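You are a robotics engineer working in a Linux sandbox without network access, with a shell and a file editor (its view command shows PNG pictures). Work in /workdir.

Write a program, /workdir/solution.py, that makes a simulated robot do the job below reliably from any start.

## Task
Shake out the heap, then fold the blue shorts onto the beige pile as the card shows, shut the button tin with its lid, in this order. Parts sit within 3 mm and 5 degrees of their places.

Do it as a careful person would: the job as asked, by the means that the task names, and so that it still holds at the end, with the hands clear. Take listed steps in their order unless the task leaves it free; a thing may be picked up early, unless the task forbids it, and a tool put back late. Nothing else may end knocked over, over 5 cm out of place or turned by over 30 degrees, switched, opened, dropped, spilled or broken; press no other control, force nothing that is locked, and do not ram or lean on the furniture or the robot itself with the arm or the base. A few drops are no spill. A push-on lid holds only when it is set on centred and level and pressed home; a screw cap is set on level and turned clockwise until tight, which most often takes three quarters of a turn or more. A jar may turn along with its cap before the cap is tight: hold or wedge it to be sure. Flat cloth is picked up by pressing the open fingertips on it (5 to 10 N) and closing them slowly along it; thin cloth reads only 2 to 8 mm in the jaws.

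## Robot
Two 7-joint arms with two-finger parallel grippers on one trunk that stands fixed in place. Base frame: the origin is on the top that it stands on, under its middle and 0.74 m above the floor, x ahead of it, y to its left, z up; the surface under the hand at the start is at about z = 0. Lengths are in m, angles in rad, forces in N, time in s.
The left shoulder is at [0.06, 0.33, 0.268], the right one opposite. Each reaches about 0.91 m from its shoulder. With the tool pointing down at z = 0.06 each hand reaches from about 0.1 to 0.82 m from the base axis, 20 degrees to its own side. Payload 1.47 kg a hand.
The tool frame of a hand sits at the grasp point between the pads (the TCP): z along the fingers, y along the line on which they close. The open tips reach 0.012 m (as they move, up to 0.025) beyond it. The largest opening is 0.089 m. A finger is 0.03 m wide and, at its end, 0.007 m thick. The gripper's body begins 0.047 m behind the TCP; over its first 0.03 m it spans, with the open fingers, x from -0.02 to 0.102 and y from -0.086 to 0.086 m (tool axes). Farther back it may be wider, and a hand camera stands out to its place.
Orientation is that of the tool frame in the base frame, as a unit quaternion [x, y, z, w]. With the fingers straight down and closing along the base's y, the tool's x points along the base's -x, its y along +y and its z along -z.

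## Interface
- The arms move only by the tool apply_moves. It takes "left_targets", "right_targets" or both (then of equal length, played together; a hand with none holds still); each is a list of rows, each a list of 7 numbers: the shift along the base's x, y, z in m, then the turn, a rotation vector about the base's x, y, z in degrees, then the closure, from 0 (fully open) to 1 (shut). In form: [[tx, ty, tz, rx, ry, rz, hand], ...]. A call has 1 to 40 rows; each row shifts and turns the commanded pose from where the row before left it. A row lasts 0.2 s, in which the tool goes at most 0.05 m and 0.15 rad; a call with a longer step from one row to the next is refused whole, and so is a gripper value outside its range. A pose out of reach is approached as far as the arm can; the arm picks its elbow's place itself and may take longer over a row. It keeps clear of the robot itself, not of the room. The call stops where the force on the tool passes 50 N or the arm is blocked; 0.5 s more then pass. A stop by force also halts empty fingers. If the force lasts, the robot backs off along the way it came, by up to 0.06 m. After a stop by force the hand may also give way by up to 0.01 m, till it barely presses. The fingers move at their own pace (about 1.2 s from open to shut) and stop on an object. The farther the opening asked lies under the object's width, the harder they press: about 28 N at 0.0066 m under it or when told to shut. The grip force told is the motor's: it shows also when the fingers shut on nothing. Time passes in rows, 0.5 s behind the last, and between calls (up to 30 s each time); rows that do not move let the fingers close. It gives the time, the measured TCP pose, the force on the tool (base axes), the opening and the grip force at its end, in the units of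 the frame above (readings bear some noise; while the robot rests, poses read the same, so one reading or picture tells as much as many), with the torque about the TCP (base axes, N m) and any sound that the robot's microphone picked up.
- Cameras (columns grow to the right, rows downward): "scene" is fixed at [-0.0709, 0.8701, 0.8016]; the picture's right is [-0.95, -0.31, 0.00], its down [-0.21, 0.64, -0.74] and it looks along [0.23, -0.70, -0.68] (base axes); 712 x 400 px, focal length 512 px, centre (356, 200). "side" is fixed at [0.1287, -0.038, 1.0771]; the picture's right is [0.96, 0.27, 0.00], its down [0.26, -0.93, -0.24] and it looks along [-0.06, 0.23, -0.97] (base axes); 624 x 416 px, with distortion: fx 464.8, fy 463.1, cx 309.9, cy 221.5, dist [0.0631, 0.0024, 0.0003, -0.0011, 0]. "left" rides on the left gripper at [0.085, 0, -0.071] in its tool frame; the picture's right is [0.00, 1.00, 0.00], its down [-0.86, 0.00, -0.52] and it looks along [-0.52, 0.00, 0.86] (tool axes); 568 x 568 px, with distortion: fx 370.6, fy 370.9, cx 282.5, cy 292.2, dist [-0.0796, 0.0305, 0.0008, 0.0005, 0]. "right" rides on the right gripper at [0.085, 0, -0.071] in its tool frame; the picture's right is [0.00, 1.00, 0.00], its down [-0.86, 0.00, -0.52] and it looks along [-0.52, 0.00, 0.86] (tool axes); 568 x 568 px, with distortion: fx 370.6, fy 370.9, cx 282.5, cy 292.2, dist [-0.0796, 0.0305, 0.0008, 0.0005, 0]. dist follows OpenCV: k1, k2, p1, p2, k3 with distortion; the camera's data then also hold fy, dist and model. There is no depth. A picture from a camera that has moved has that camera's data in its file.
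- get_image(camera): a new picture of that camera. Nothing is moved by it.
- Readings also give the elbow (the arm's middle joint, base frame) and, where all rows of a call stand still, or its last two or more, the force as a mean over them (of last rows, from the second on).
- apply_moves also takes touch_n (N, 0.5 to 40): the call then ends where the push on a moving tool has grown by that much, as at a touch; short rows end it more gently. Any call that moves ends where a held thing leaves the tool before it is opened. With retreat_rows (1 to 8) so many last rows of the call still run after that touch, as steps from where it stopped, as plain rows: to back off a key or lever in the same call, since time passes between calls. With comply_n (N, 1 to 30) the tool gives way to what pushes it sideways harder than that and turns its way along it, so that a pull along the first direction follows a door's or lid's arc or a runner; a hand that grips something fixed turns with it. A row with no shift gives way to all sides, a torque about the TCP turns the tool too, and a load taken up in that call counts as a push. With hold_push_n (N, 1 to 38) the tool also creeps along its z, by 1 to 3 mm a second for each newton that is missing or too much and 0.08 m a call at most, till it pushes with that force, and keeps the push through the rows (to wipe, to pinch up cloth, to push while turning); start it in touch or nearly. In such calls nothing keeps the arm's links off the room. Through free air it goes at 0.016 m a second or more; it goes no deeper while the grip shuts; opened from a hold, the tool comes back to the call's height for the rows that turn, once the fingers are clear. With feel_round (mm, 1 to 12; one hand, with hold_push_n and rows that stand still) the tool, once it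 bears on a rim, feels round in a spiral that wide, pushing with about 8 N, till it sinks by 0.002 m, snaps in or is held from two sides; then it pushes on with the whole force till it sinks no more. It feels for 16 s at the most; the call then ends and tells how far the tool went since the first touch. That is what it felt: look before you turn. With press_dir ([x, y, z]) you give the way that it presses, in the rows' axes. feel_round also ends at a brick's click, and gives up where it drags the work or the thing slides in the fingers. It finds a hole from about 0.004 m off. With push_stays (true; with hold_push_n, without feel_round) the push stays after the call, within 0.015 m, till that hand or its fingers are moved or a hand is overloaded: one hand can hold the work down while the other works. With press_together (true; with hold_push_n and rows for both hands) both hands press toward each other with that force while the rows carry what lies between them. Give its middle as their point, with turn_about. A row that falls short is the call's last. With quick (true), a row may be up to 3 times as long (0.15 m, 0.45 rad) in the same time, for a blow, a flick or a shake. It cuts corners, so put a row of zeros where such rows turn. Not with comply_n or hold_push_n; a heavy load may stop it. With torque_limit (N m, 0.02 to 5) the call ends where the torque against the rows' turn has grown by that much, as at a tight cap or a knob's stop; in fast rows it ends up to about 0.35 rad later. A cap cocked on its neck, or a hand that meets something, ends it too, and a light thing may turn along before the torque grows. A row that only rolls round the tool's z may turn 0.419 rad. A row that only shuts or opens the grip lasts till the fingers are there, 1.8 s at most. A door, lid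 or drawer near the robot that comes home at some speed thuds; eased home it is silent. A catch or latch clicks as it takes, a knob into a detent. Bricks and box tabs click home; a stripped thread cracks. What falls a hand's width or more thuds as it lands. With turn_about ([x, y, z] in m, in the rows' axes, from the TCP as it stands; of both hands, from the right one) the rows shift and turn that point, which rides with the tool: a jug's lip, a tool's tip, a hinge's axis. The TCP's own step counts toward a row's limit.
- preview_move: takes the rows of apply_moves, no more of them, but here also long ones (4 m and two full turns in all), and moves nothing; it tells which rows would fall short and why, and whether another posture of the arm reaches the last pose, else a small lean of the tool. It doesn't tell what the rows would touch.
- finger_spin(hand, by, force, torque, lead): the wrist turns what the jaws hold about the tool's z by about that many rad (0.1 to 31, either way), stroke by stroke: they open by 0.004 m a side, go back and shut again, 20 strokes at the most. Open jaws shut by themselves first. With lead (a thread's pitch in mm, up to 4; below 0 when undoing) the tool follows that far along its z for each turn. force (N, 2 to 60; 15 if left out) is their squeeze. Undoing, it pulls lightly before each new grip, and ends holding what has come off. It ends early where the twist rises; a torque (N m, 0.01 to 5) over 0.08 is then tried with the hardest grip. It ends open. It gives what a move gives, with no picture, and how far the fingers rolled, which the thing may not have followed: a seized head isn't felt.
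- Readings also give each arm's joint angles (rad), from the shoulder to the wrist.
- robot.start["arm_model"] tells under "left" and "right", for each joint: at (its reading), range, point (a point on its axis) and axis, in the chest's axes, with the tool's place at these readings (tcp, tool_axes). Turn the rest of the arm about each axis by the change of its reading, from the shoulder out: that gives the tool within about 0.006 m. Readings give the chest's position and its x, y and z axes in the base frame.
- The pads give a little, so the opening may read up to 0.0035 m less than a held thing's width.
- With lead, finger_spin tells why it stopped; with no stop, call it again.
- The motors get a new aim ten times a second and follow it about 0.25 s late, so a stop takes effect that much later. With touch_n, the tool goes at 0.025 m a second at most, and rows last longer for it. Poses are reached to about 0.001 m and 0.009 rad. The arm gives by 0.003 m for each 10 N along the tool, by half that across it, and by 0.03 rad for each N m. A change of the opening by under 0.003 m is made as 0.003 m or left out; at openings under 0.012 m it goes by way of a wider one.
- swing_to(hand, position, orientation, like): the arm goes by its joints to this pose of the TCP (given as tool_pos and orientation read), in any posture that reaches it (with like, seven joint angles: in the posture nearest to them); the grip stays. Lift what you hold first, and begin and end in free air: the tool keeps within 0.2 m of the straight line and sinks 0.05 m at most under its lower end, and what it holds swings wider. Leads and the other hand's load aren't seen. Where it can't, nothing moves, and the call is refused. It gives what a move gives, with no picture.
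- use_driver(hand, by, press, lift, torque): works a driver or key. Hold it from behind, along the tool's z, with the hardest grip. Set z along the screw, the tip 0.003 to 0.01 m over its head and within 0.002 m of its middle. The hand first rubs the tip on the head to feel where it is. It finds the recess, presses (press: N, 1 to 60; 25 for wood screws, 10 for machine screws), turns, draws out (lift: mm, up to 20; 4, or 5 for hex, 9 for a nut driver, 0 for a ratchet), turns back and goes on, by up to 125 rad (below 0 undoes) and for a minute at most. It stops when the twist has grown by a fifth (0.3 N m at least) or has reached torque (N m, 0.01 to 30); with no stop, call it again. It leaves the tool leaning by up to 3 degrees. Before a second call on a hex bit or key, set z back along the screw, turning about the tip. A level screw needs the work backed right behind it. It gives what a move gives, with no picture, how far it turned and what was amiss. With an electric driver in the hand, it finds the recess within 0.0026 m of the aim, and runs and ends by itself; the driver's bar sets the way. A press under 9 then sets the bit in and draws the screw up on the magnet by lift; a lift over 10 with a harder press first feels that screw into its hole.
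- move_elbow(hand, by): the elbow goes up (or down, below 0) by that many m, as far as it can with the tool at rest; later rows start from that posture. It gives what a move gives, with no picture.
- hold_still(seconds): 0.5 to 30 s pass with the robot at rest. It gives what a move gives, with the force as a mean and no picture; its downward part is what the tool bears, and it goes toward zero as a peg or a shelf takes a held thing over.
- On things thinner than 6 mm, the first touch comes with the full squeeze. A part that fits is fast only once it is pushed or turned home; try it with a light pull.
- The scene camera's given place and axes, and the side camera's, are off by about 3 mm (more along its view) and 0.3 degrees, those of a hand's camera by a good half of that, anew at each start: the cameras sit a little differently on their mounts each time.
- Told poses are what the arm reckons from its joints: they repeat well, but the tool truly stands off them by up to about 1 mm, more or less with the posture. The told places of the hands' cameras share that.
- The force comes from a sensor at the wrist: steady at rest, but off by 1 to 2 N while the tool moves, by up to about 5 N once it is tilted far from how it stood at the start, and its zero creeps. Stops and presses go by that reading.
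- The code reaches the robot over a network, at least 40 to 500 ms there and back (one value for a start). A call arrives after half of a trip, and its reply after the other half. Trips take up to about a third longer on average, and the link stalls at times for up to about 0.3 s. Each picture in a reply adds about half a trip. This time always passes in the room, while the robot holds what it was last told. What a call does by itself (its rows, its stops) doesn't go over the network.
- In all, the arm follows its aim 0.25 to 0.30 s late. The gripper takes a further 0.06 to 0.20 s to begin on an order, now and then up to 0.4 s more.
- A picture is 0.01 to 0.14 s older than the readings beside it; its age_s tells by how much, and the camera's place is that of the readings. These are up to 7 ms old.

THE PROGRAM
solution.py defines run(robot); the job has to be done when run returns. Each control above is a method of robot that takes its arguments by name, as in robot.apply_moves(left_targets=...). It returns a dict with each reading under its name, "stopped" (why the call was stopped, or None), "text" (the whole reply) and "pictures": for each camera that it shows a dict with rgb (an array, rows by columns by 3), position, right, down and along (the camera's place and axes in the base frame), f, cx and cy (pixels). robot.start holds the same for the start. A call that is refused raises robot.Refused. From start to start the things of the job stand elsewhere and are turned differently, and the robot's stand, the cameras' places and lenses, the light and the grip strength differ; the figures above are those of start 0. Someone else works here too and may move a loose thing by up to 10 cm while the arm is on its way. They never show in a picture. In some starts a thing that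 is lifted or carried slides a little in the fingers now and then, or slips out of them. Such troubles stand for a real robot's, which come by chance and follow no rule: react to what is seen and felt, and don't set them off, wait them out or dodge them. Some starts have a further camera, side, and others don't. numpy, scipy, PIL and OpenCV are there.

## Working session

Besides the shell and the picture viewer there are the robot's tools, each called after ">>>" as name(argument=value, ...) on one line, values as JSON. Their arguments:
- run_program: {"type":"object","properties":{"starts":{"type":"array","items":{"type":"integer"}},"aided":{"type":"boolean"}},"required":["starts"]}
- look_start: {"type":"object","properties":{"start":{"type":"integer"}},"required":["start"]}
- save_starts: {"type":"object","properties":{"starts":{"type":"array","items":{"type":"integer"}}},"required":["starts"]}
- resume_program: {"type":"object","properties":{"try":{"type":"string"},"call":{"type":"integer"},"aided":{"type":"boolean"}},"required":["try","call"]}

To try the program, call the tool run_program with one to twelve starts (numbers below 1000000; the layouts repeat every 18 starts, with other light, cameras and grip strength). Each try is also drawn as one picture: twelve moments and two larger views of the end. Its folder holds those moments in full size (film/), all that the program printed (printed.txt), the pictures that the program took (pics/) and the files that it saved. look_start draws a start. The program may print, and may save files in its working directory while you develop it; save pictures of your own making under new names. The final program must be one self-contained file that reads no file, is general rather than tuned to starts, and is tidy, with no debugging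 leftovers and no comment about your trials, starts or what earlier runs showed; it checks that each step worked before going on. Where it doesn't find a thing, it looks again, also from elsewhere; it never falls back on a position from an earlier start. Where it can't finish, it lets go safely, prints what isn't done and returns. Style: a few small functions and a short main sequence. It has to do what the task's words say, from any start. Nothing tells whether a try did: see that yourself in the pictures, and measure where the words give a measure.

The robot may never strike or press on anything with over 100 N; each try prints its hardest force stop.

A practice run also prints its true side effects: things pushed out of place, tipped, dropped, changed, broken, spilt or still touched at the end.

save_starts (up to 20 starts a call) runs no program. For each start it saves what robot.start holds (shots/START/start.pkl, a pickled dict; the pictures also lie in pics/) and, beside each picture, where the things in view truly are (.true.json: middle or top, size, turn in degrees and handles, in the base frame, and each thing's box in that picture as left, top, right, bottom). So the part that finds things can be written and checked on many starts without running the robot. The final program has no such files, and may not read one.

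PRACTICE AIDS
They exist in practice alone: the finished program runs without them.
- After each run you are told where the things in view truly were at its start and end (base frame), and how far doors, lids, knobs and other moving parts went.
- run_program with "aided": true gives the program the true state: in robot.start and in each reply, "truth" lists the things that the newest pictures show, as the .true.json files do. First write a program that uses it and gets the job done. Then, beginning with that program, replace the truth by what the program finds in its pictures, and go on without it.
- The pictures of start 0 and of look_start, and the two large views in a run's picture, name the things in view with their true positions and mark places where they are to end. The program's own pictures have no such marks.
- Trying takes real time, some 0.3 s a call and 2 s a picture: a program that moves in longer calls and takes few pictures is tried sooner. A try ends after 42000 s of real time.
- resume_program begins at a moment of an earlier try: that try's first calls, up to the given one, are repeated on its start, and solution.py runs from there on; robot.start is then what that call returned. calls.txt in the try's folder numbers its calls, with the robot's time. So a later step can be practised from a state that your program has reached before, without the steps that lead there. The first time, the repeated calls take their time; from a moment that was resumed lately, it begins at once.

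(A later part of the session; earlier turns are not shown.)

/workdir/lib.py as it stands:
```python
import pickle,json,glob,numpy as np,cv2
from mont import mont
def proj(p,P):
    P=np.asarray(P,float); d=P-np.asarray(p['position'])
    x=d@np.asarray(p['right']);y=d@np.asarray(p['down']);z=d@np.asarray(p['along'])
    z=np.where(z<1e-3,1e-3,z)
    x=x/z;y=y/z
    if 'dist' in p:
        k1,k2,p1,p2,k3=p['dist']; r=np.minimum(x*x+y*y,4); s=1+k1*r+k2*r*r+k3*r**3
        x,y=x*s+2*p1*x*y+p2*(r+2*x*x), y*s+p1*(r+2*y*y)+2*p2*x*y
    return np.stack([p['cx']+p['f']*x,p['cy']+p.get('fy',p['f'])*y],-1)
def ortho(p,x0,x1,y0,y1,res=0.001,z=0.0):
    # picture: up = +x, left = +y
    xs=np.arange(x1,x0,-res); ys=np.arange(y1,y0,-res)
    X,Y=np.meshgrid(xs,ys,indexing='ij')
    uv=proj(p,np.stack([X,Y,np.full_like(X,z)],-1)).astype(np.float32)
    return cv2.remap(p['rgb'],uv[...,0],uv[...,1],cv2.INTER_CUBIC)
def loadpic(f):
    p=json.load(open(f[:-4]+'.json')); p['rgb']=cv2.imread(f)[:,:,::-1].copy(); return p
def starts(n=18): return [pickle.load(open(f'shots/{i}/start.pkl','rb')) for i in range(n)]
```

```bash
cd /workdir; cat dev.py; cat mk.py; cat res10.py; ls runs; cat sur/cl.py | sed -n 1,30p; cat sur/bench.py | head -30
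```

```text
# ================= development hooks
import time, traceback
T0 = time.time()
LOG = open("log.txt", "w", buffering=1)
SEEN = {}


def log(*a):
    LOG.write(" ".join(str(x) for x in a).replace(", ", ",") + "\n")


def r3(v):
    return np.round(np.asarray(v, float), 3).tolist()


def _picture(self, camera):
    g = self.robot.get_image(camera=camera)
    SEEN.update({t["name"]: t for t in g.get("truth", [])})
    return g["pictures"][camera]


Arms.picture = _picture
_am = Arms.__init__


class Counted:
    def __init__(self, robot):
        self.r, self.n = robot, 0
        self.start, self.Refused = robot.start, robot.Refused

    def __getattr__(self, name):
        def call(**kw):
            self.n += 1
            return getattr(self.r, name)(**kw)
        return call


def true(arms, tag, cams=("scene",)):
    for c in cams:
        if c != "side" or P.get("has_side", c in arms.robot.start["pictures"]):
            arms.picture(c)
    t = SEEN.get("blue shorts")
    if t:
        log(f"#{arms.robot.n}", tag, "TRUE", t["own_corners"], "neck", t["neck"], "open", t["lies_open"], "top", t["top_z"],
            {k: v for k, v in t.items() if k not in ("own_corners", "neck", "lies_open", "top_z", "name", "centre", "box", "corners")} or "")
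        return np.array(t["own_corners"])
    log(f"#{arms.robot.n}", tag)


def note(tag, arms=None, **k):
    if tag == "move":
        L = arms.now
        out = f"  #{arms.robot.n} t{L['time']:.1f} r{time.time()-T0:.0f}"
        for h in k["hands"]:
            e = arms.tcp(h) - arms.sent[h][0]
            a = (Rot.from_quat(L[h + "_orientation"]) * arms.sent[h][1].inv()).magnitude()
            out += f" | {h[0]} {r3(arms.tcp(h))} w{1000*arms.width(h):.1f} F{L[h+'_ft_force']}"
            if np.linalg.norm(e) > 0.008 or a > 0.06:
                out += f" OFF {r3(e)} {a:.2f}"
            out += f" q{np.round(L[h+'_joint angles'],2).tolist()}"
        log(out, *[l[:260] for l in L["text"].split("\n") if not l.startswith(("left_", "right_", "chest", "time", "left joints", "right joints"))])
    elif tag == "disc":
        t = SEEN.get("red button tin" if k["disc"].name == "tin" else "button tin lid")
        log("#disc", k["disc"].name, f"{k['score']:.2f}", t and np.round(1000 * (np.array(k["at"]) - t["centre"][:2]), 1))
    elif tag.startswith("lid"):
        arms.picture("left")
        a, b = SEEN.get("red button tin"), SEEN.get("button tin lid")
        log("#" + tag, f"z {arms.tcp('left')[2]:.4f} at", np.round(k["at"], 4), "tin", a and a["centre"], "lid", b and b["centre"], b and b.get("tilt"))
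    elif tag == "hang":
        true(arms, f"hang {k['holder']} {r3(arms.tcp(k['holder']))} bottom {k['bottom']:.3f}", ())
    elif tag == "tip":
        tip = k["tip"]
        T = true(arms, f"tip {r3(tip)}", ())
        if T is not None and AID:
            d = np.linalg.norm(T - arms.tcp(k["holder"]), axis=1)
            want = T[1 - d[:2].argmin()] if d[:2].min() < 0.07 else T[T[:, 2].argmin()]
            if np.linalg.norm(want - tip) > 0.045 and want[2] < 0.14:
                log("AID tip", r3(want))
                return tuple(want - [0, 0, 0.012])
    elif tag in ("before grip", "gripped"):
        true(arms, tag + f" {r3(arms.tcp(k['free']))} w{1000*arms.width(k['free']):.1f}", (k["free"],))
    elif tag in ("open", "doubled"):
        T = true(ARMS[0], f"{tag} origin {r3(k['frame'].origin)} angle {k['frame'].angle:.1f} " + " ".join(f"{n}={v}" for n, v in k.items() if n not in ("cloth", "frame")), ())
        if tag == "open" and T is not None:
            SEEN["bottom"] = 0 if T[3, 1] > T[2, 1] else 1
            SEEN["before"] = None
            return AID and T[:2, 0].min() > 0.45 and T[2:, 0].max() < 0.3
        SEEN["before"] = T
    elif tag == "scooped":
        T = true(arms, f"scooped at {r3(k['at'])} w{1000*arms.width('left'):.1f} {1000*arms.width('right'):.1f} behind {k['left_behind']:.2f}")
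        if T is not None and SEEN.get("before") is not None:
            i, moved = SEEN["bottom"], np.linalg.norm(T - SEEN["before"], axis=1)
            log("HELD" if moved[i] > 0.03 else "MISSED", "bottom H", r3(moved[i]), "top H", r3(moved[1 - i]))
    elif tag in ("trouble", "again"):
        true(arms, f"{tag} {k.get('what')}")
        if arms.now["time"] > CAP and "lid" not in str(k.get("what")) and "tin" not in str(k.get("what")):
            raise SystemError("out of practice time")
    elif tag == "done":
        pile = k["pile"]
        T = true(arms, f"done pile {r3(pile.origin)} {pile.angle} off {np.round(1000*k['off']).astype(int).tolist()} fit {k['fit']:.3f}", ("right", "left", "scene"))
        if T is not None:
            log("#corners", np.round(1000 * np.c_[pile.local(T[:, :2]), T[:, 2]]).astype(int).tolist(), "top", SEEN["blue shorts"]["top_z"])
        if P.get("side"):
            arms.move({"right": sideways("right", pile.at(0.13, 0), 0.12, 0.1, 90, 45)}, speed=0.06)
            arms.picture("right")
    else:
        T = true(arms, tag + f" w{1000*arms.width('left'):.1f} {1000*arms.width('right'):.1f} " + " ".join(f"{n}={v}" for n, v in k.items()), ("scene", "side"))
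        if T is not None and tag in ("over pile", "legs laid", "on pile"):
            log("#corners", tag, np.round(1000 * np.c_[arms.pile.local(T[:, :2]), T[:, 2]]).astype(int).tolist())


ARMS, CAP = [], 125


def _init(self, robot):
    _am(self, robot)
    ARMS.append(self)


Arms.__init__ = _init
_run = run


def run(robot):
    key = round(robot.start["right_tool_pos"][2], 4)
    P.update(VARIANTS.get(key, {}))
    log(key, P)
    robot = Counted(robot)
    try:
        _run(robot)
        print("finished")
    except Exception as e:
        log(traceback.format_exc()[-600:])
        print("ended:", repr(e)[:200])
        for c in ("scene", "left", "right"):
            robot.get_image(camera=c)


AID = False
import sys,pickle
"""mk.py '{start: {...}}' : builds solution.py = main + dev + variants"""
V=eval(sys.argv[1]) if len(sys.argv)>1 else {}
keys={round(pickle.load(open(f'shots/{n}/start.pkl','rb'))['right_tool_pos'][2],4):v for n,v in V.items()}
assert len(keys)==len(V)
open('solution.py','w').write(open('main.py').read()+open('dev.py').read()+f'VARIANTS = {keys!r}\n'+(sys.argv[2] if len(sys.argv)>2 else ''))


def _run(robot):
    arms = Arms(robot)
    pile = arms.pile = Frame([0.193, -0.531], 3.0)
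    arms.state = {"left": np.zeros(7), "right": np.array([0.595, -0.326, 0.07, -90, 0, 0, 0.0])}
    arms.state["left"] = arms.goal("left", **overhead("left", 0.25, -0.05, 0.56))
    for h in HANDS:
        arms.sync(h)
    P["has_side"] = True
    cloth = cloth_map([arms.picture("left")], pile)
    shorts = open_shorts(cloth)
    fold_legs(arms, pile, shorts, shorts.local(GRID[cloth]))
    finish(arms, pile)
002_start6
003_start6
004_start0
004_start1
004_start2
004_start3
004_start4
004_start5
006_start1
006_start11
006_start13
006_start14
006_start17
006_start22
006_start3
006_start31
006_start4
006_start6
006_start8
006_start9
007_start0
007_start1
008_start2
008_start3
009_start13
009_start8
009_start9
010_start0
010_start13
010_start3
010_start8
010_start9
011_start0
011_start13
011_start3
011_start4
011_start8
011_start9
012_start0
012_start1
012_start11
012_start13
012_start17
012_start2
012_start3
012_start4
012_start5
012_start6
012_start8
012_start9
013_start3
014_start0
015_start0
015_start1
015_start3
016_start0
016_start1
016_start13
016_start4
016_start5
016_start8
017_start4
018_start0
018_start1
018_start11
018_start13
018_start17
018_start2
018_start3
018_start4
018_start5
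018_start6
018_start8
018_start9
019_start1
019_start10
019_start12
019_start13
019_start15
019_start16
019_start2
019_start3
019_start5
019_start6
019_start7
019_start9
020_start10
021_start10
"""my own rough cloth model, for rehearsing hand paths"""
import mujoco,numpy as np,cv2,time,copy
from scipy.spatial import Delaunay
HALF=np.array([[0,0],[0,0.185],[0.04,0.185],[0.15,0.232],[0.28,0.265],[0.46,0.30],[0.465,0.07],[0.28,0]])
def mesh(h=0.031):
    V=[];T=[]
    rows=np.r_[np.linspace(0,0.28,round(0.28/h)+1),np.linspace(0.28,0.463,round(0.183/h)+1)[1:]]
    n=round(0.235/h); ids={}
    for s in(1,-1):
        for i,d in enumerate(rows):
            o=np.interp(d,[0,0.04,0.15,0.28,0.463],[0.185,0.187,0.232,0.265,0.30]); inn=np.interp(d,[0.28,0.463],[0,0.07])
            for j in range(n+1):
                if s<0 and j==0 and d<0.2801: ids[s,i,j]=ids[1,i,j]; continue
                ids[s,i,j]=len(V); V.append([d,s*(inn+(o-inn)*j/n)])
        for i in range(len(rows)-1):
            for j in range(n):
                a,b,c,d=ids[s,i,j],ids[s,i+1,j],ids[s,i+1,j+1],ids[s,i,j+1]
                ts=[(a,b,c),(a,c,d)] if (i+j)%2 else [(a,b,d),(b,c,d)]
                T+=[t if s>0 else t[::-1] for t in ts]
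    return np.array(V),np.array(T)
K=16
class Sim:
    def __init__(s,h=0.031,young=3e5,mu_t=0.3,mu_c=0.6,dt=0.002,pile=(0.193,-0.531,0),air=0.25,mass=0.11,its=25):
        s.V,s.T=mesh(h); s.pile=np.array(pile[:2]); s.air=air; s.N=len(s.V); s.mv=mass/s.N
        pts=' '.join(f'{x:.5f} {y:.5f} 0' for x,y in s.V); el=' '.join(map(str,s.T.ravel()))
        px,py=pile[:2]
        C=s.V[s.T].mean(1); key=(C[:,0]//0.095).astype(int)*10+np.digitize(C[:,1]-np.sign(C[:,1])*C[:,0]*0.18,[-0.095,0,0.095]); patches=''
        for k in np.unique(key):
            vs,e=np.unique(s.T[key==k],return_inverse=True)
            patches+=f'<flex name="p{k}" dim="2" radius="0.002" body="{" ".join(f"c_{v}" for v in vs)}" vertex="{"0 0 0 "*len(vs)}" element="{" ".join(map(str,e.ravel()))}"><contact selfcollide="auto" internal="false" friction="{mu_c}" solref="0.006 1" condim="3"/></flex>'
from seq import *
import os
def params(n):
    r=np.random.default_rng(n)
    return dict(Lg=0.013+0.009*(n%12)/11,mu_c=r.uniform(0.3,0.75),air=r.uniform(0.3,2.5),h=[0.029,0.033][n%2],dt=0.003),r
def make(n):
    k,r=params(n); s=Sim(**k); doubled(s,r.uniform(0.03,0.055),r.uniform(-3,3)); 
    w=s.X[s.V[:,0]<0.001]; o=w[w[:,1].argmin()][:2]; top=np.flatnonzero(s.V[:,0]<0.001)
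    for h,k in zip('lr',(0.16,0.025)):
        ids=[int(i) for i in top if abs(s.X[i,1]-o[1]-k)<0.019 and not(h=='r' and n%3==0 and s.V[i,1]>0)]
        s.grab(h,ids,[s.X[ids,0].mean(),o[1]+k,0.005])
    s.half,s.mid=0.0675,0.0925
    pair(s,o[0]+0.1,o[1]+s.mid,0.22,0,10,speed=0.3); pair(s,0.36,-0.1,0.6,0,20,speed=0.3); shake(s,2); pair(s,0.40,-0.36,0.56,-13,14,t=1.5); s.move(1.0)
    return s.save()
def sim(n):
    s=Sim(**params(n)[0]); s.load(STATES[n]); s.half,s.mid=0.0675,0.0925; return s
def rows(s,pts):
    """rows of 0.2 s, smoothed like the arm"""
    a,b=s.hand['l'],s.hand['r']; d=(a-b)[:3]; m=(a+b)[:3]/2
    cur=np.array([m[0]-s.pile[0],m[1]-s.pile[1]-s.mid,m[2]-0.04,np.degrees(np.arctan2(-d[0],d[1])),np.degrees(np.arcsin(-d[2]/np.linalg.norm(d)))]); T=[cur]
    for p in pts:
        n=p[5]*4; T+=list(T[-1]+(np.array(p[:5])-T[-1])*np.arange(1,n+1)[:,None]/n)
    T=np.array([T[0]]*2+T+[T[-1]]*6); T=np.stack([np.convolve(c,np.ones(4)/4,'valid') for c in T.T],1)
    for p in T: path(s,[(*p,0.051)])
def rough(s):
    X=s.X; return X[(X[:,0]-s.pile[0]<0.235)][:,2].max()-0.04, X[:,2].max()-0.04
def trial(a):
    n,legs,back=a; s=sim(n); rows(s,legs)
    L=s.X[s.V[:,0]>0.33]; bump=L[:,2].max()-0.04; hem=s.corners()[:2,:2]-s.pile
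    rows(s,back); s.drop('l'); s.drop('r'); s.move(0.6)
```

```bash
cd /workdir; cat fin.py; cat pn.py; cat tr.py; ls runs/019_start3 runs/019_start3/pics | head -60; grep -h "^#" runs/019_start3/log.txt | cut -c1-260 | tail -22
```

```text
# fin.py RUN starts : final overhead views in the pile's frame, with the pile outline
import sys,re,numpy as np,cv2
from lib import *
from pn import find
OUT=np.array([[0,0],[0,0.19],[0.04,0.19],[0.075,0.205],[0.075,0.30],[0.24,0.29],[0.27,0.278],[0.27,0]])
def pview(f,o,a,z=0.058,res=0.0009,box=(-0.05,0.33,-0.05,0.35),outline=OUT):
    p=loadpic(f); a=np.radians(a); A=np.array([[np.cos(a),np.sin(a)],[-np.sin(a),np.cos(a)]])
    U,V=np.meshgrid(np.arange(box[1],box[0],-res),np.arange(box[3],box[2],-res),indexing='ij')
    XY=o+np.stack([U,V],-1)@A
    uv=proj(p,np.dstack([XY,np.full(U.shape,z)])).astype(np.float32)
    im=cv2.remap(p['rgb'],uv[...,0],uv[...,1],cv2.INTER_CUBIC).astype(np.float32)
    m=im[...,2]>im[...,0]
    if m.any(): im*=115/np.median(im[m])
    g=np.log(np.maximum(im.mean(2),0)+5); d=cv2.GaussianBlur(g,(0,0),0.0007/res)-cv2.GaussianBlur(g,(0,0),0.005/res)
    im=im*np.exp(np.clip(d,-0.15,0.15)*2*m)[...,None]
    im=np.ascontiguousarray(np.clip(im,0,255).astype(np.uint8)[...,::-1])
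    cv2.polylines(im,[np.stack([(box[3]-outline[:,1])/res,(box[1]-outline[:,0])/res],1).astype(np.int32)],True,(0,255,255),1)
    return im
if __name__=='__main__':
    ims=[];lab=[]
    for s in sys.argv[2:]:
        d=f'runs/{sys.argv[1]}_start{s}'
        L=[l for l in open(d+'/log.txt') if re.match(r'#\d+ done pile',l)]
        for l,fs in zip(L,find(d,'done',3)):
            m=re.search(r'pile (\[.*?\]) (\S+)',l)
            ims.append(pview(fs[0],np.array(eval(m[1])),float(m[2]))); lab.append(s)
    cv2.imwrite('v/a.png',mont(ims,4,None,lab))
# pn.py run start tag [k]: picture files taken at the call before the log line with this tag
import sys,re,glob
def calls(d):
    return [l.split()[-1] for l in open(d+'/calls.txt')]
def picmap(d):
    fs=sorted(f for f in glob.glob(d+'/pics/*.png') if not f.split('/')[-1].startswith('000'))
    idx=[i+1 for i,c in enumerate(calls(d)) if c=='get_image']
    return dict(zip(idx[-len(fs):],fs))
def find(d,tag,k=2):
    m=picmap(d); out=[]
    for l in open(d+'/log.txt'):
        if l.startswith('#') and l.split(' ',1)[1].startswith(tag):
            n=int(l.split()[0][1:]); out.append([m[i] for i in sorted(m) if i<=n][-k:])
    return out
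if __name__=='__main__':
    k=int(sys.argv[3])
    for s in sys.argv[4:]:
        for fs in find(f'runs/{sys.argv[1]}_start{s}',sys.argv[2],k): print(','.join(fs))
import sys,re,numpy as np
tags=sys.argv[2].split(',')
for s in sys.argv[3:]:
    print('==',s)
    for l in open(f'runs/{sys.argv[1]}_start{s}/log.txt'):
        for t in tags:
            if re.match(r'#\d+ '+t,l) and 'TRUE' in l:
                m=re.search(r'TRUE (\[\[.*?\]\]) neck (\[.*?\])',l); T=np.array(eval(m[1])+[eval(m[2])])
                print(f'{t:10s}',' | '.join('%4d %4d %4d'%tuple(np.round(p*1000)) for p in T))
runs/019_start3:
calls.txt
film
film.png
log.txt
pics
printed.txt
solution.py

runs/019_start3/pics:
000_left.json
000_left.png
000_right.json
000_right.png
000_scene.json
000_scene.png
000_side.json
000_side.png
005_right.json
005_right.png
008_left.json
008_left.png
009_right.json
009_right.png
018_left.json
018_left.png
020_left.json
020_left.png
022_left.json
022_left.png
025_left.json
025_left.png
026_left.json
026_left.png
028_left.json
028_left.png
030_left.json
030_left.png
033_left.json
033_left.png
036_left.json
036_left.png
040_right.json
040_right.png
042_right.json
042_right.png
044_right.json
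044_right.png
047_right.json
047_right.png
049_right.json
049_right.png
050_right.json
050_right.png
052_right.json
052_right.png
055_right.json
055_right.png
057_right.json
057_right.png
#25 tip [0.388,0.066,0.072] TRUE [[0.378,0.109,0.437],[0.397,0.049,0.069],[0.297,0.001,0.2],[0.377,0.063,0.485]] neck [0.303,0.077,0.373] open 0.1 top 0.641 
#27 before grip [0.389,0.066,0.176] w69.9 TRUE [[0.377,0.108,0.515],[0.386,0.058,0.159],[0.296,-0.003,0.28],[0.377,0.063,0.564]] neck [0.302,0.075,0.452] open 0.1 top 0.72 
#29 gripped [0.389,0.066,0.176] w3.0 TRUE [[0.378,0.108,0.515],[0.388,0.057,0.146],[0.296,0.004,0.28],[0.378,0.062,0.564]] neck [0.303,0.079,0.453] open 0.1 top 0.72 
#38 hang left [0.351,0.05,0.76] bottom 0.173 TRUE [[0.36,0.014,0.138],[0.376,0.059,0.741],[0.223,0.079,0.366],[0.377,-0.056,0.169]] neck [0.327,0.074,0.251] open 0.13 top 0.777 
#40 hang left [0.35,0.05,0.689] bottom 0.065 TRUE [[0.36,0.02,0.067],[0.375,0.059,0.67],[0.225,0.084,0.295],[0.379,-0.051,0.097]] neck [0.328,0.075,0.18] open 0.13 top 0.706 
#45 tip [0.366,0.029,0.075] TRUE [[0.36,0.02,0.067],[0.375,0.059,0.67],[0.221,0.083,0.296],[0.382,-0.051,0.097]] neck [0.327,0.074,0.18] open 0.13 top 0.706 
#47 before grip [0.366,0.028,0.173] w69.9 TRUE [[0.372,0.056,0.147],[0.376,0.059,0.749],[0.223,0.081,0.375],[0.385,-0.008,0.214]] neck [0.323,0.081,0.26] open 0.12 top 0.785 
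#49 gripped [0.366,0.028,0.173] w3.3 TRUE [[0.357,0.07,0.152],[0.376,0.059,0.749],[0.219,0.083,0.376],[0.379,-0.007,0.213]] neck [0.336,0.095,0.26] open 0.12 top 0.785 
#58 hang right [0.349,0.049,0.756] bottom 0.175 TRUE [[0.357,0.061,0.72],[0.383,0.097,0.157],[0.301,-0.053,0.482],[0.333,0.074,0.778]] neck [0.337,0.017,0.664] open 0.12 top 0.782 
#60 hang right [0.35,0.049,0.682] bottom 0.063 TRUE [[0.355,0.06,0.645],[0.37,0.097,0.08],[0.305,-0.055,0.409],[0.334,0.076,0.703]] neck [0.337,0.019,0.59] open 0.12 top 0.708 
#65 tip [0.38,0.111,0.077] TRUE [[0.355,0.06,0.645],[0.374,0.09,0.08],[0.311,-0.058,0.41],[0.334,0.076,0.703]] neck [0.338,0.018,0.591] open 0.11 top 0.708 
#67 before grip [0.38,0.112,0.176] w69.9 TRUE [[0.356,0.061,0.72],[0.379,0.092,0.155],[0.313,-0.051,0.48],[0.333,0.074,0.778]] neck [0.338,0.02,0.664] open 0.11 top 0.782 
#69 gripped [0.38,0.112,0.176] w3.7 TRUE [[0.356,0.061,0.72],[0.38,0.09,0.156],[0.306,-0.055,0.483],[0.333,0.074,0.778]] neck [0.338,0.018,0.665] open 0.11 top 0.782 
#78 hang left [0.35,0.05,0.76] bottom 0.173 TRUE [[0.304,0.036,0.114],[0.372,0.045,0.74],[0.404,0.149,0.372],[0.239,0.004,0.15]] neck [0.293,0.083,0.247] open 0.13 top 0.78 
#80 hang left [0.35,0.05,0.688] bottom 0.049 TRUE [[0.303,0.035,0.042],[0.372,0.045,0.669],[0.416,0.133,0.3],[0.236,0.01,0.079]] neck [0.296,0.083,0.176] open 0.12 top 0.708 
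#82 hang left [0.35,0.05,0.717] bottom 0.078 TRUE [[0.304,0.035,0.073],[0.372,0.045,0.698],[0.407,0.144,0.329],[0.24,0.002,0.108]] neck [0.294,0.081,0.205] open 0.12 top 0.738 
#87 tip [0.303,0.042,0.081] TRUE [[0.302,0.035,0.072],[0.372,0.045,0.698],[0.411,0.14,0.33],[0.236,0.006,0.108]] neck [0.295,0.082,0.206] open 0.12 top 0.738 
#89 before grip [0.302,0.04,0.172] w69.9 TRUE [[0.312,0.043,0.151],[0.373,0.044,0.773],[0.419,0.135,0.401],[0.237,0.01,0.197]] neck [0.298,0.086,0.277] open 0.13 top 0.808 
#91 gripped [0.303,0.04,0.172] w3.3 TRUE [[0.304,0.065,0.154],[0.373,0.044,0.773],[0.412,0.137,0.4],[0.238,0.008,0.195]] neck [0.29,0.091,0.278] open 0.12 top 0.808 
#94 spread  TRUE [[0.332,-0.283,0.587],[0.332,0.267,0.593],[0.353,0.061,0.25],[0.333,-0.247,0.419]] neck [0.339,-0.123,0.317] open 0.22 top 0.643 
#97 laid held  TRUE [[0.596,-0.284,0.037],[0.595,0.268,0.043],[0.346,0.06,0.001],[0.403,-0.228,0.065]] neck [0.398,-0.106,0.002] open 0.46 top 0.097 
#101 trouble the shorts are not seen TRUE [[0.595,-0.283,0.047],[0.52,-0.124,-0.653],[0.584,-0.088,-0.617],[0.617,-0.309,-0.441]] neck [0.691,-0.178,-0.509] open 0.15 top 0.055 
```

```bash
cd /workdir; grep -l "done pile" runs/018_*/log.txt runs/019_*/log.txt; for s in 0 1 11 13 17 2 3 4 5 6 8 9; do echo "== $s"; grep -h "^#.*\(done\|trouble\|corners\|HELD\|MISSED\)\|^HELD\|^MISSED" runs/018_start$s/log.txt | cut -c1-150; done; python3 fin.py 018 0 1 11 13 17 2 3 4 5 6 8 9
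```

```text
runs/018_start0/log.txt
runs/018_start1/log.txt
runs/018_start11/log.txt
runs/018_start17/log.txt
runs/018_start2/log.txt
runs/018_start4/log.txt
runs/018_start8/log.txt
runs/018_start9/log.txt
runs/019_start1/log.txt
runs/019_start10/log.txt
runs/019_start12/log.txt
runs/019_start15/log.txt
runs/019_start6/log.txt
runs/019_start7/log.txt
runs/019_start9/log.txt
== 0
HELD S1 bottom H 0.09 top H 0.101
#92 done pile [0.163,-0.41] -4.0 TRUE [[0.262,-0.227,0.041],[0.24,-0.184,0.042],[0.184,-0.206,0.046],[0.207,-0.216,0.071]] neck [0.156,-0.371,0.063] o
== 1
HELD S1 bottom H 0.113 top H 0.026
#94 done pile [0.17,-0.52] -1.25 TRUE [[0.335,-0.276,0.048],[0.329,-0.213,0.045],[0.234,-0.301,0.043],[0.216,-0.302,0.064]] neck [0.185,-0.482,0.045] 
== 11
HELD S2 bottom H 0.096 top H 0.063
#78 done pile [0.197,-0.491] 8.25 TRUE [[0.304,-0.257,0.042],[0.265,-0.226,0.041],[0.229,-0.285,0.044],[0.167,-0.299,0.049]] neck [0.214,-0.47,0.043] 
== 13
#70 trouble the cloth is not in the fingers TRUE [[0.519,0.269,-0.192],[0.527,-0.238,-0.098],[0.189,-0.071,0.139],[0.211,0.236,0.017]] neck [0.187,0.0
== 17
HELD S3 bottom H 0.045 top H 0.094
#78 done pile [0.197,-0.479] 0.0 TRUE [[0.336,-0.247,0.041],[0.272,-0.196,0.044],[0.205,-0.265,0.046],[0.195,-0.27,0.065]] neck [0.182,-0.448,0.05] op
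== 2
HELD S2 bottom H 0.111 top H 0.085
#130 done pile [0.179,-0.487] 3.5 TRUE [[0.314,-0.291,0.041],[0.266,-0.222,0.047],[0.193,-0.279,0.05],[0.183,-0.305,0.064]] neck [0.173,-0.465,0.047] 
== 3
#121 trouble the lowest tip was missed TRUE [[0.436,-0.029,0.783],[0.395,0.044,0.107],[0.452,-0.031,0.138],[0.372,0.072,0.332]] neck [0.478,0.032,0.25
== 4
MISSED X2 bottom H 0.006 top H 0.061
HELD S1 bottom H 0.034 top H 0.081
#85 done pile [0.197,-0.524] 7.0 TRUE [[0.299,-0.294,0.041],[0.232,-0.249,0.053],[0.179,-0.294,0.048],[0.191,-0.285,0.06]] neck [0.165,-0.464,0.059] o
== 5
#81 trouble the shorts are not seen TRUE [[0.36,-0.147,0.001],[0.424,0.006,0.23],[0.34,0.034,0.002],[0.278,-0.169,0.002]] neck [0.291,-0.048,0.004] op
== 6
#75 trouble the shorts are not seen TRUE [[0.54,0.13,-0.739],[0.477,0.164,-0.739],[0.672,0.185,-0.716],[0.687,0.194,-0.737]] neck [0.696,0.016,-0.739]
== 8
MISSED S1 bottom H 0.03 top H 0.061
MISSED S3 bottom H 0.026 top H 0.054
HELD X1 bottom H 0.07 top H 0.09
#92 done pile [0.201,-0.523] 3.5 TRUE [[0.307,-0.34,0.041],[0.239,-0.283,0.043],[0.217,-0.298,0.046],[0.213,-0.295,0.065]] neck [0.189,-0.471,0.058] o
== 9
HELD X2 bottom H 0.077 top H 0.08
#78 done pile [0.154,-0.494] -7.0 TRUE [[0.235,-0.248,0.045],[0.224,-0.22,0.04],[0.156,-0.315,0.034],[0.198,-0.294,0.072]] neck [0.15,-0.471,0.063] op
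```

View /workdir/v/a.png

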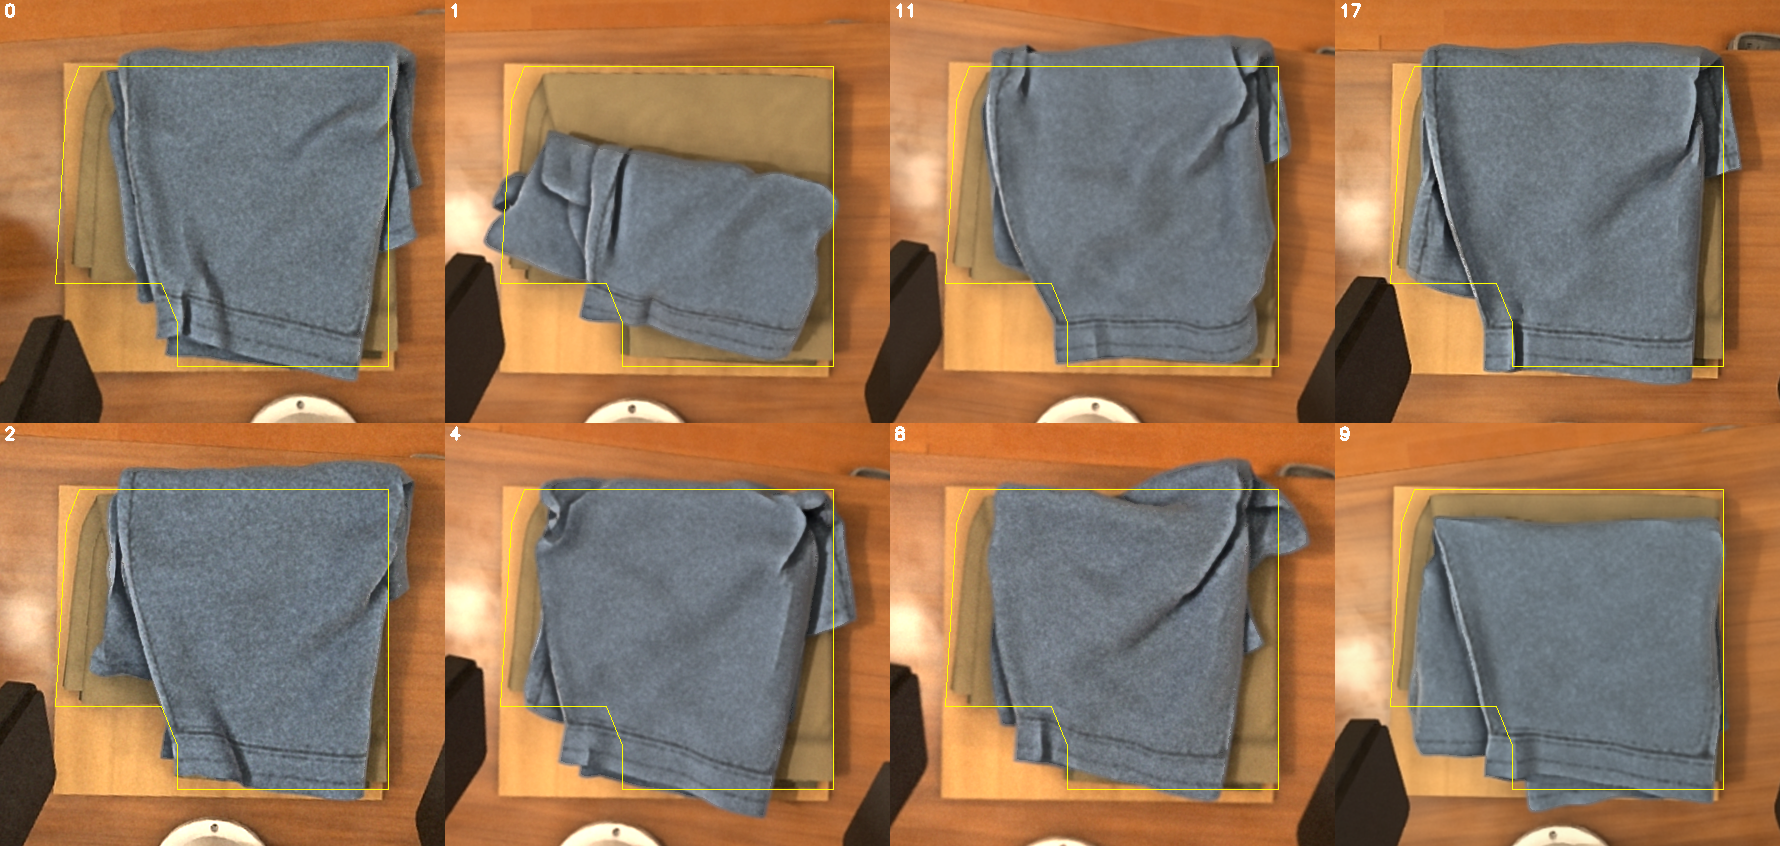

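```bash
cd /workdir; for s in 1 10 12 15 6 7 9 13 16 2 5; do echo "== $s"; grep -h "^#.*\(trouble\|corners\|scooped\|stretched\|doubled\|open or\)\|^HELD\|^MISSED" runs/019_start$s/log.txt | sed 's/TRUE.*//' | cut -c1-150; done; python3 fin.py 019 1 10 12 15 6 7 9; which gcc cc g++ clang tcc; python3 -c "import numba" 
```

```text
== 1
#60 open origin [0.246,-0.016] angle -8.7 fit=0.9636267791249341 waist=0.34395348522729086 good=True 
#77 doubled origin [0.178,-0.014] angle 0.0 fit=0.8022579304612827 
#82 scooped at [0.468,0.2] w4.4 10.9 behind 0.00 
MISSED bottom H 0.029 top H 0.073
#86 stretched spots={'left': array([0.2675,0.2361]),'right': array([0.242,0.02 ])} 
#corners [[143,181,48],[27,-23,1],[-8,49,54],[-14,155,50]] top 0.082
== 10
#56 open origin [0.179,-0.035] angle -2.2 fit=0.9687092568448501 waist=0.36227061708065733 good=True 
#73 doubled origin [0.167,-0.036] angle 1.8 fit=0.8890642151481888 
#78 scooped at [0.438,0.203] w11.2 10.5 behind 0.00 
MISSED bottom H 0.025 top H 0.069
#82 stretched spots={'left': array([0.248     ,0.25591367]),'right': array([0.242     ,0.02770232])} 
#corners [[108,244,42],[62,63,41],[-34,-22,14],[-3,192,54]] top 0.084
== 12
#74 open origin [0.167,0.051] angle -7.2 fit=0.941972656915891 waist=0.36887938408103027 good=True 
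#91 doubled origin [0.149,0.044] angle -4.0 fit=0.8724521522835625 
#96 scooped at [0.442,0.239] w6.5 9.2 behind 1.00 
MISSED bottom H 0.017 top H 0.074
#102 scooped at [0.441,0.229] w8.3 4.1 behind 0.33 
HELD bottom H 0.057 top H 0.072
#106 stretched spots={'left': array([0.2455    ,0.20728673]),'right': array([0.242     ,0.02054952])} 
#corners [[110,222,41],[32,240,55],[25,219,48],[28,215,79]] top 0.093
== 15
#122 open origin [0.169,-0.014] angle -2.9 fit=0.9307934171795558 waist=0.3604497191010145 good=True 
#139 doubled origin [0.16,-0.016] angle 2.4 fit=0.8397440308263951 
#144 scooped at [0.429,0.207] w7.1 6.4 behind 0.44 
MISSED bottom H 0.008 top H 0.072
#148 stretched spots={'left': array([0.248     ,0.24283129]),'right': array([0.242     ,0.02281217])} 
#corners [[128,248,42],[105,-6,41],[-2,-81,2],[10,195,56]] top 0.096
== 6
#56 open origin [0.177,-0.039] angle -0.9 fit=0.9747634069400631 waist=0.3660491770240718 good=True 
#59 trouble the cloth is not in the fingers 
#112 open origin [0.199,-0.02] angle -7.2 fit=0.9576956785545743 waist=0.3668950803703972 good=True 
#129 doubled origin [0.175,-0.029] angle 1.3 fit=0.8682314185711344 
#134 scooped at [0.448,0.193] w4.4 3.9 behind 0.23 
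MISSED bottom H 0.02 top H 0.075
#138 stretched spots={'left': array([0.248     ,0.22060255]),'right': array([0.242     ,0.02091064])} 
#corners [[139,209,45],[79,-57,1],[-19,-36,18],[13,126,79]] top 0.088
== 7
#60 open origin [0.183,0.011] angle -4.1 fit=0.9632413509060955 waist=0.36293250061133986 good=True 
#77 doubled origin [0.16,0.017] angle -1.7 fit=0.8954619124797407 
#82 scooped at [0.444,0.231] w7.6 5.7 behind 0.33 
MISSED bottom H 0.019 top H 0.081
#86 stretched spots={'left': array([0.248     ,0.22320393]),'right': array([0.242     ,0.02680247])} 
#corners [[135,271,45],[64,93,41],[-18,78,40],[1,197,52]] top 0.086
== 9
#60 open origin [0.226,0.003] angle -14.3 fit=0.8969354379977247 waist=0.32403086272761145 good=True 
#77 doubled origin [0.159,0.005] angle -7.5 fit=0.865632720285479 
#82 scooped at [0.47,0.178] w9.0 6.7 behind 0.67 
HELD bottom H 0.069 top H 0.094
#88 scooped at [0.469,0.168] w9.6 6.4 behind 0.00 
MISSED bottom H 0.028 top H 0.06
#92 stretched spots={'left': array([0.2535   ,0.2030242]),'right': array([0.238     ,0.02333665])} 
#corners [[134,179,42],[43,191,41],[82,219,70],[19,186,62]] top 0.109
== 13
#64 open origin [0.236,0.007] angle -6.9 fit=0.9428469877376933 waist=0.3646642291204338 good=True 
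#68 trouble the cloth is not in the fingers 
#117 open origin [0.179,-0.061] angle 5.9 fit=0.9644602851323829 waist=0.3679673898594823 good=True 
#121 trouble the cloth is not in the fingers 
== 16
#60 open origin [0.504,-0.258] angle 0.0 fit=0.0 waist=0.16400000000000015 good=False 
#108 open origin [0.51,-0.194] angle 3.9 fit=0.0 waist=0.11627553482998916 good=False 
== 2
#56 open origin [0.197,0.004] angle -7.7 fit=0.9768178843305432 waist=0.37138120577110556 good=True 
#59 trouble the cloth is not in the fingers 
#112 open origin [0.146,0.009] angle -4.4 fit=0.962243426923869 waist=0.36308125812275166 good=True 
#116 trouble the cloth is not in the fingers 
== 5
#58 open origin [0.208,-0.028] angle -4.4 fit=0.9690096717068519 waist=0.36906368014205926 good=True 
#62 trouble the cloth is not in the fingers which: no gcc in (/usr/local/sbin:/usr/local/bin:/usr/sbin:/usr/bin:/sbin:/bin)
which: no cc in (/usr/local/sbin:/usr/local/bin:/usr/sbin:/usr/bin:/sbin:/bin)
which: no g++ in (/usr/local/sbin:/usr/local/bin:/usr/sbin:/usr/bin:/sbin:/bin)
which: no clang in (/usr/local/sbin:/usr/local/bin:/usr/sbin:/usr/bin:/sbin:/bin)
which: no tcc in (/usr/local/sbin:/usr/local/bin:/usr/sbin:/usr/bin:/sbin:/bin)
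Traceback (most recent call last):
  File "<string>", line 1, in <module>
    import numba
ModuleNotFoundError: No module named 'numba'
```

View /workdir/v/a.png

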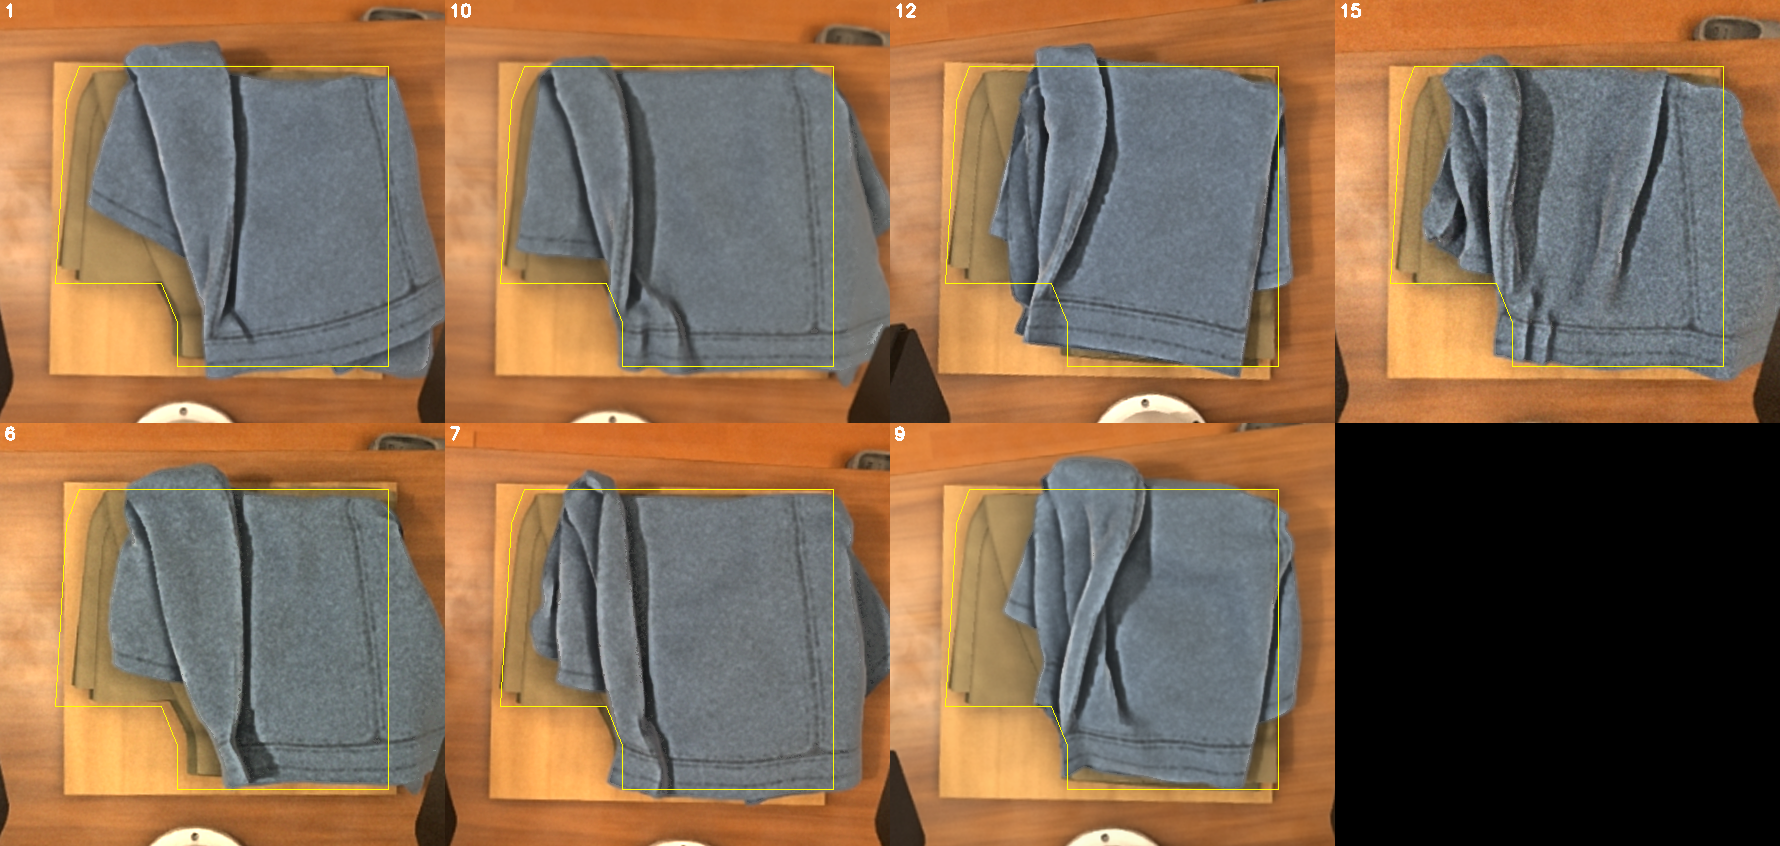

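```bash
cd /workdir; cat dual.py; python3 pn.py 019 doubled 2 1 10 12 15 6 7 9; python3 dual.py 0.1,0.56,-0.1,0.33 0.001 4 $(python3 pn.py 019 doubled 2 1 10 12 15 6 7 9)
```

```text
# dual.py box res cols  left.png,right.png ... : stitched ortho
from lib import *
import sys
def view(fs,box,res,z=0.005):
    x0,x1,y0,y1=box
    xs=np.arange(x1,x0,-res); ys=np.arange(y1,y0,-res); X,Y=np.meshgrid(xs,ys,indexing='ij')
    o=None;best=np.full(X.shape,9.)
    for f in fs:
        p=loadpic(f); im=ortho(p,x0,x1,y0,y1,res,z).astype(np.float32)
        uv=proj(p,np.stack([X,Y,np.full_like(X,z)],-1)); x=(uv[...,0]-p['cx'])/p['f']; y=(uv[...,1]-p['cy'])/p['f']
        d=np.hypot(X-p['position'][0],Y-p['position'][1])+(~(((abs(x)<.34)|(y<.12))&(y<.68)&(abs(x)<.74)&(y>-.76)))*2
        m=im[...,2]>im[...,0]
        if m.any(): im*=115/np.median(im[m])
        if o is None:o=im.copy()
        o[d<best]=im[d<best]; best=np.minimum(best,d)
    g=np.log(o.mean(2)+5); d=cv2.GaussianBlur(g,(0,0),0.0007/res)-cv2.GaussianBlur(g,(0,0),0.005/res)
    o=o*np.exp(np.clip(d,-0.15,0.15)*2*(o[...,2]>o[...,0]))[...,None]
    o=np.ascontiguousarray(np.clip(o,0,255).astype(np.uint8)[...,::-1])
    for x in np.arange(np.ceil(x0*20)/20,x1,0.05):
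        for y in np.arange(np.ceil(y0*20)/20,y1,0.05): cv2.circle(o,(int((y1-y)/res),int((x1-x)/res)),1,(255,255,255),-1)
    for x in np.arange(np.ceil(x0*10)/10,x1,0.1): cv2.putText(o,'%.1f'%x,(2,int((x1-x)/res)+4),0,0.4,(255,255,255))
    for y in np.arange(np.ceil(y0*10)/10,y1,0.1): cv2.putText(o,'%.1f'%y,(int((y1-y)/res)-10,o.shape[0]-4),0,0.4,(255,255,255))
    return o
if __name__=='__main__':
    box=eval(sys.argv[1]); res=float(sys.argv[2]); cols=int(sys.argv[3]); fs=sys.argv[4:]
    cv2.imwrite('v/a.png',mont([view(f.split(','),box,res) for f in fs],cols,None,[f.split(',')[0][5:].replace('pics/','') for f in fs]))
runs/019_start1/pics/093_left.png,runs/019_start1/pics/094_right.png
runs/019_start10/pics/092_left.png,runs/019_start10/pics/093_right.png
runs/019_start12/pics/108_left.png,runs/019_start12/pics/109_right.png
runs/019_start15/pics/161_left.png,runs/019_start15/pics/162_right.png
runs/019_start6/pics/154_left.png,runs/019_start6/pics/155_right.png
runs/019_start7/pics/091_left.png,runs/019_start7/pics/092_right.png
runs/019_start9/pics/093_left.png,runs/019_start9/pics/094_right.png
```

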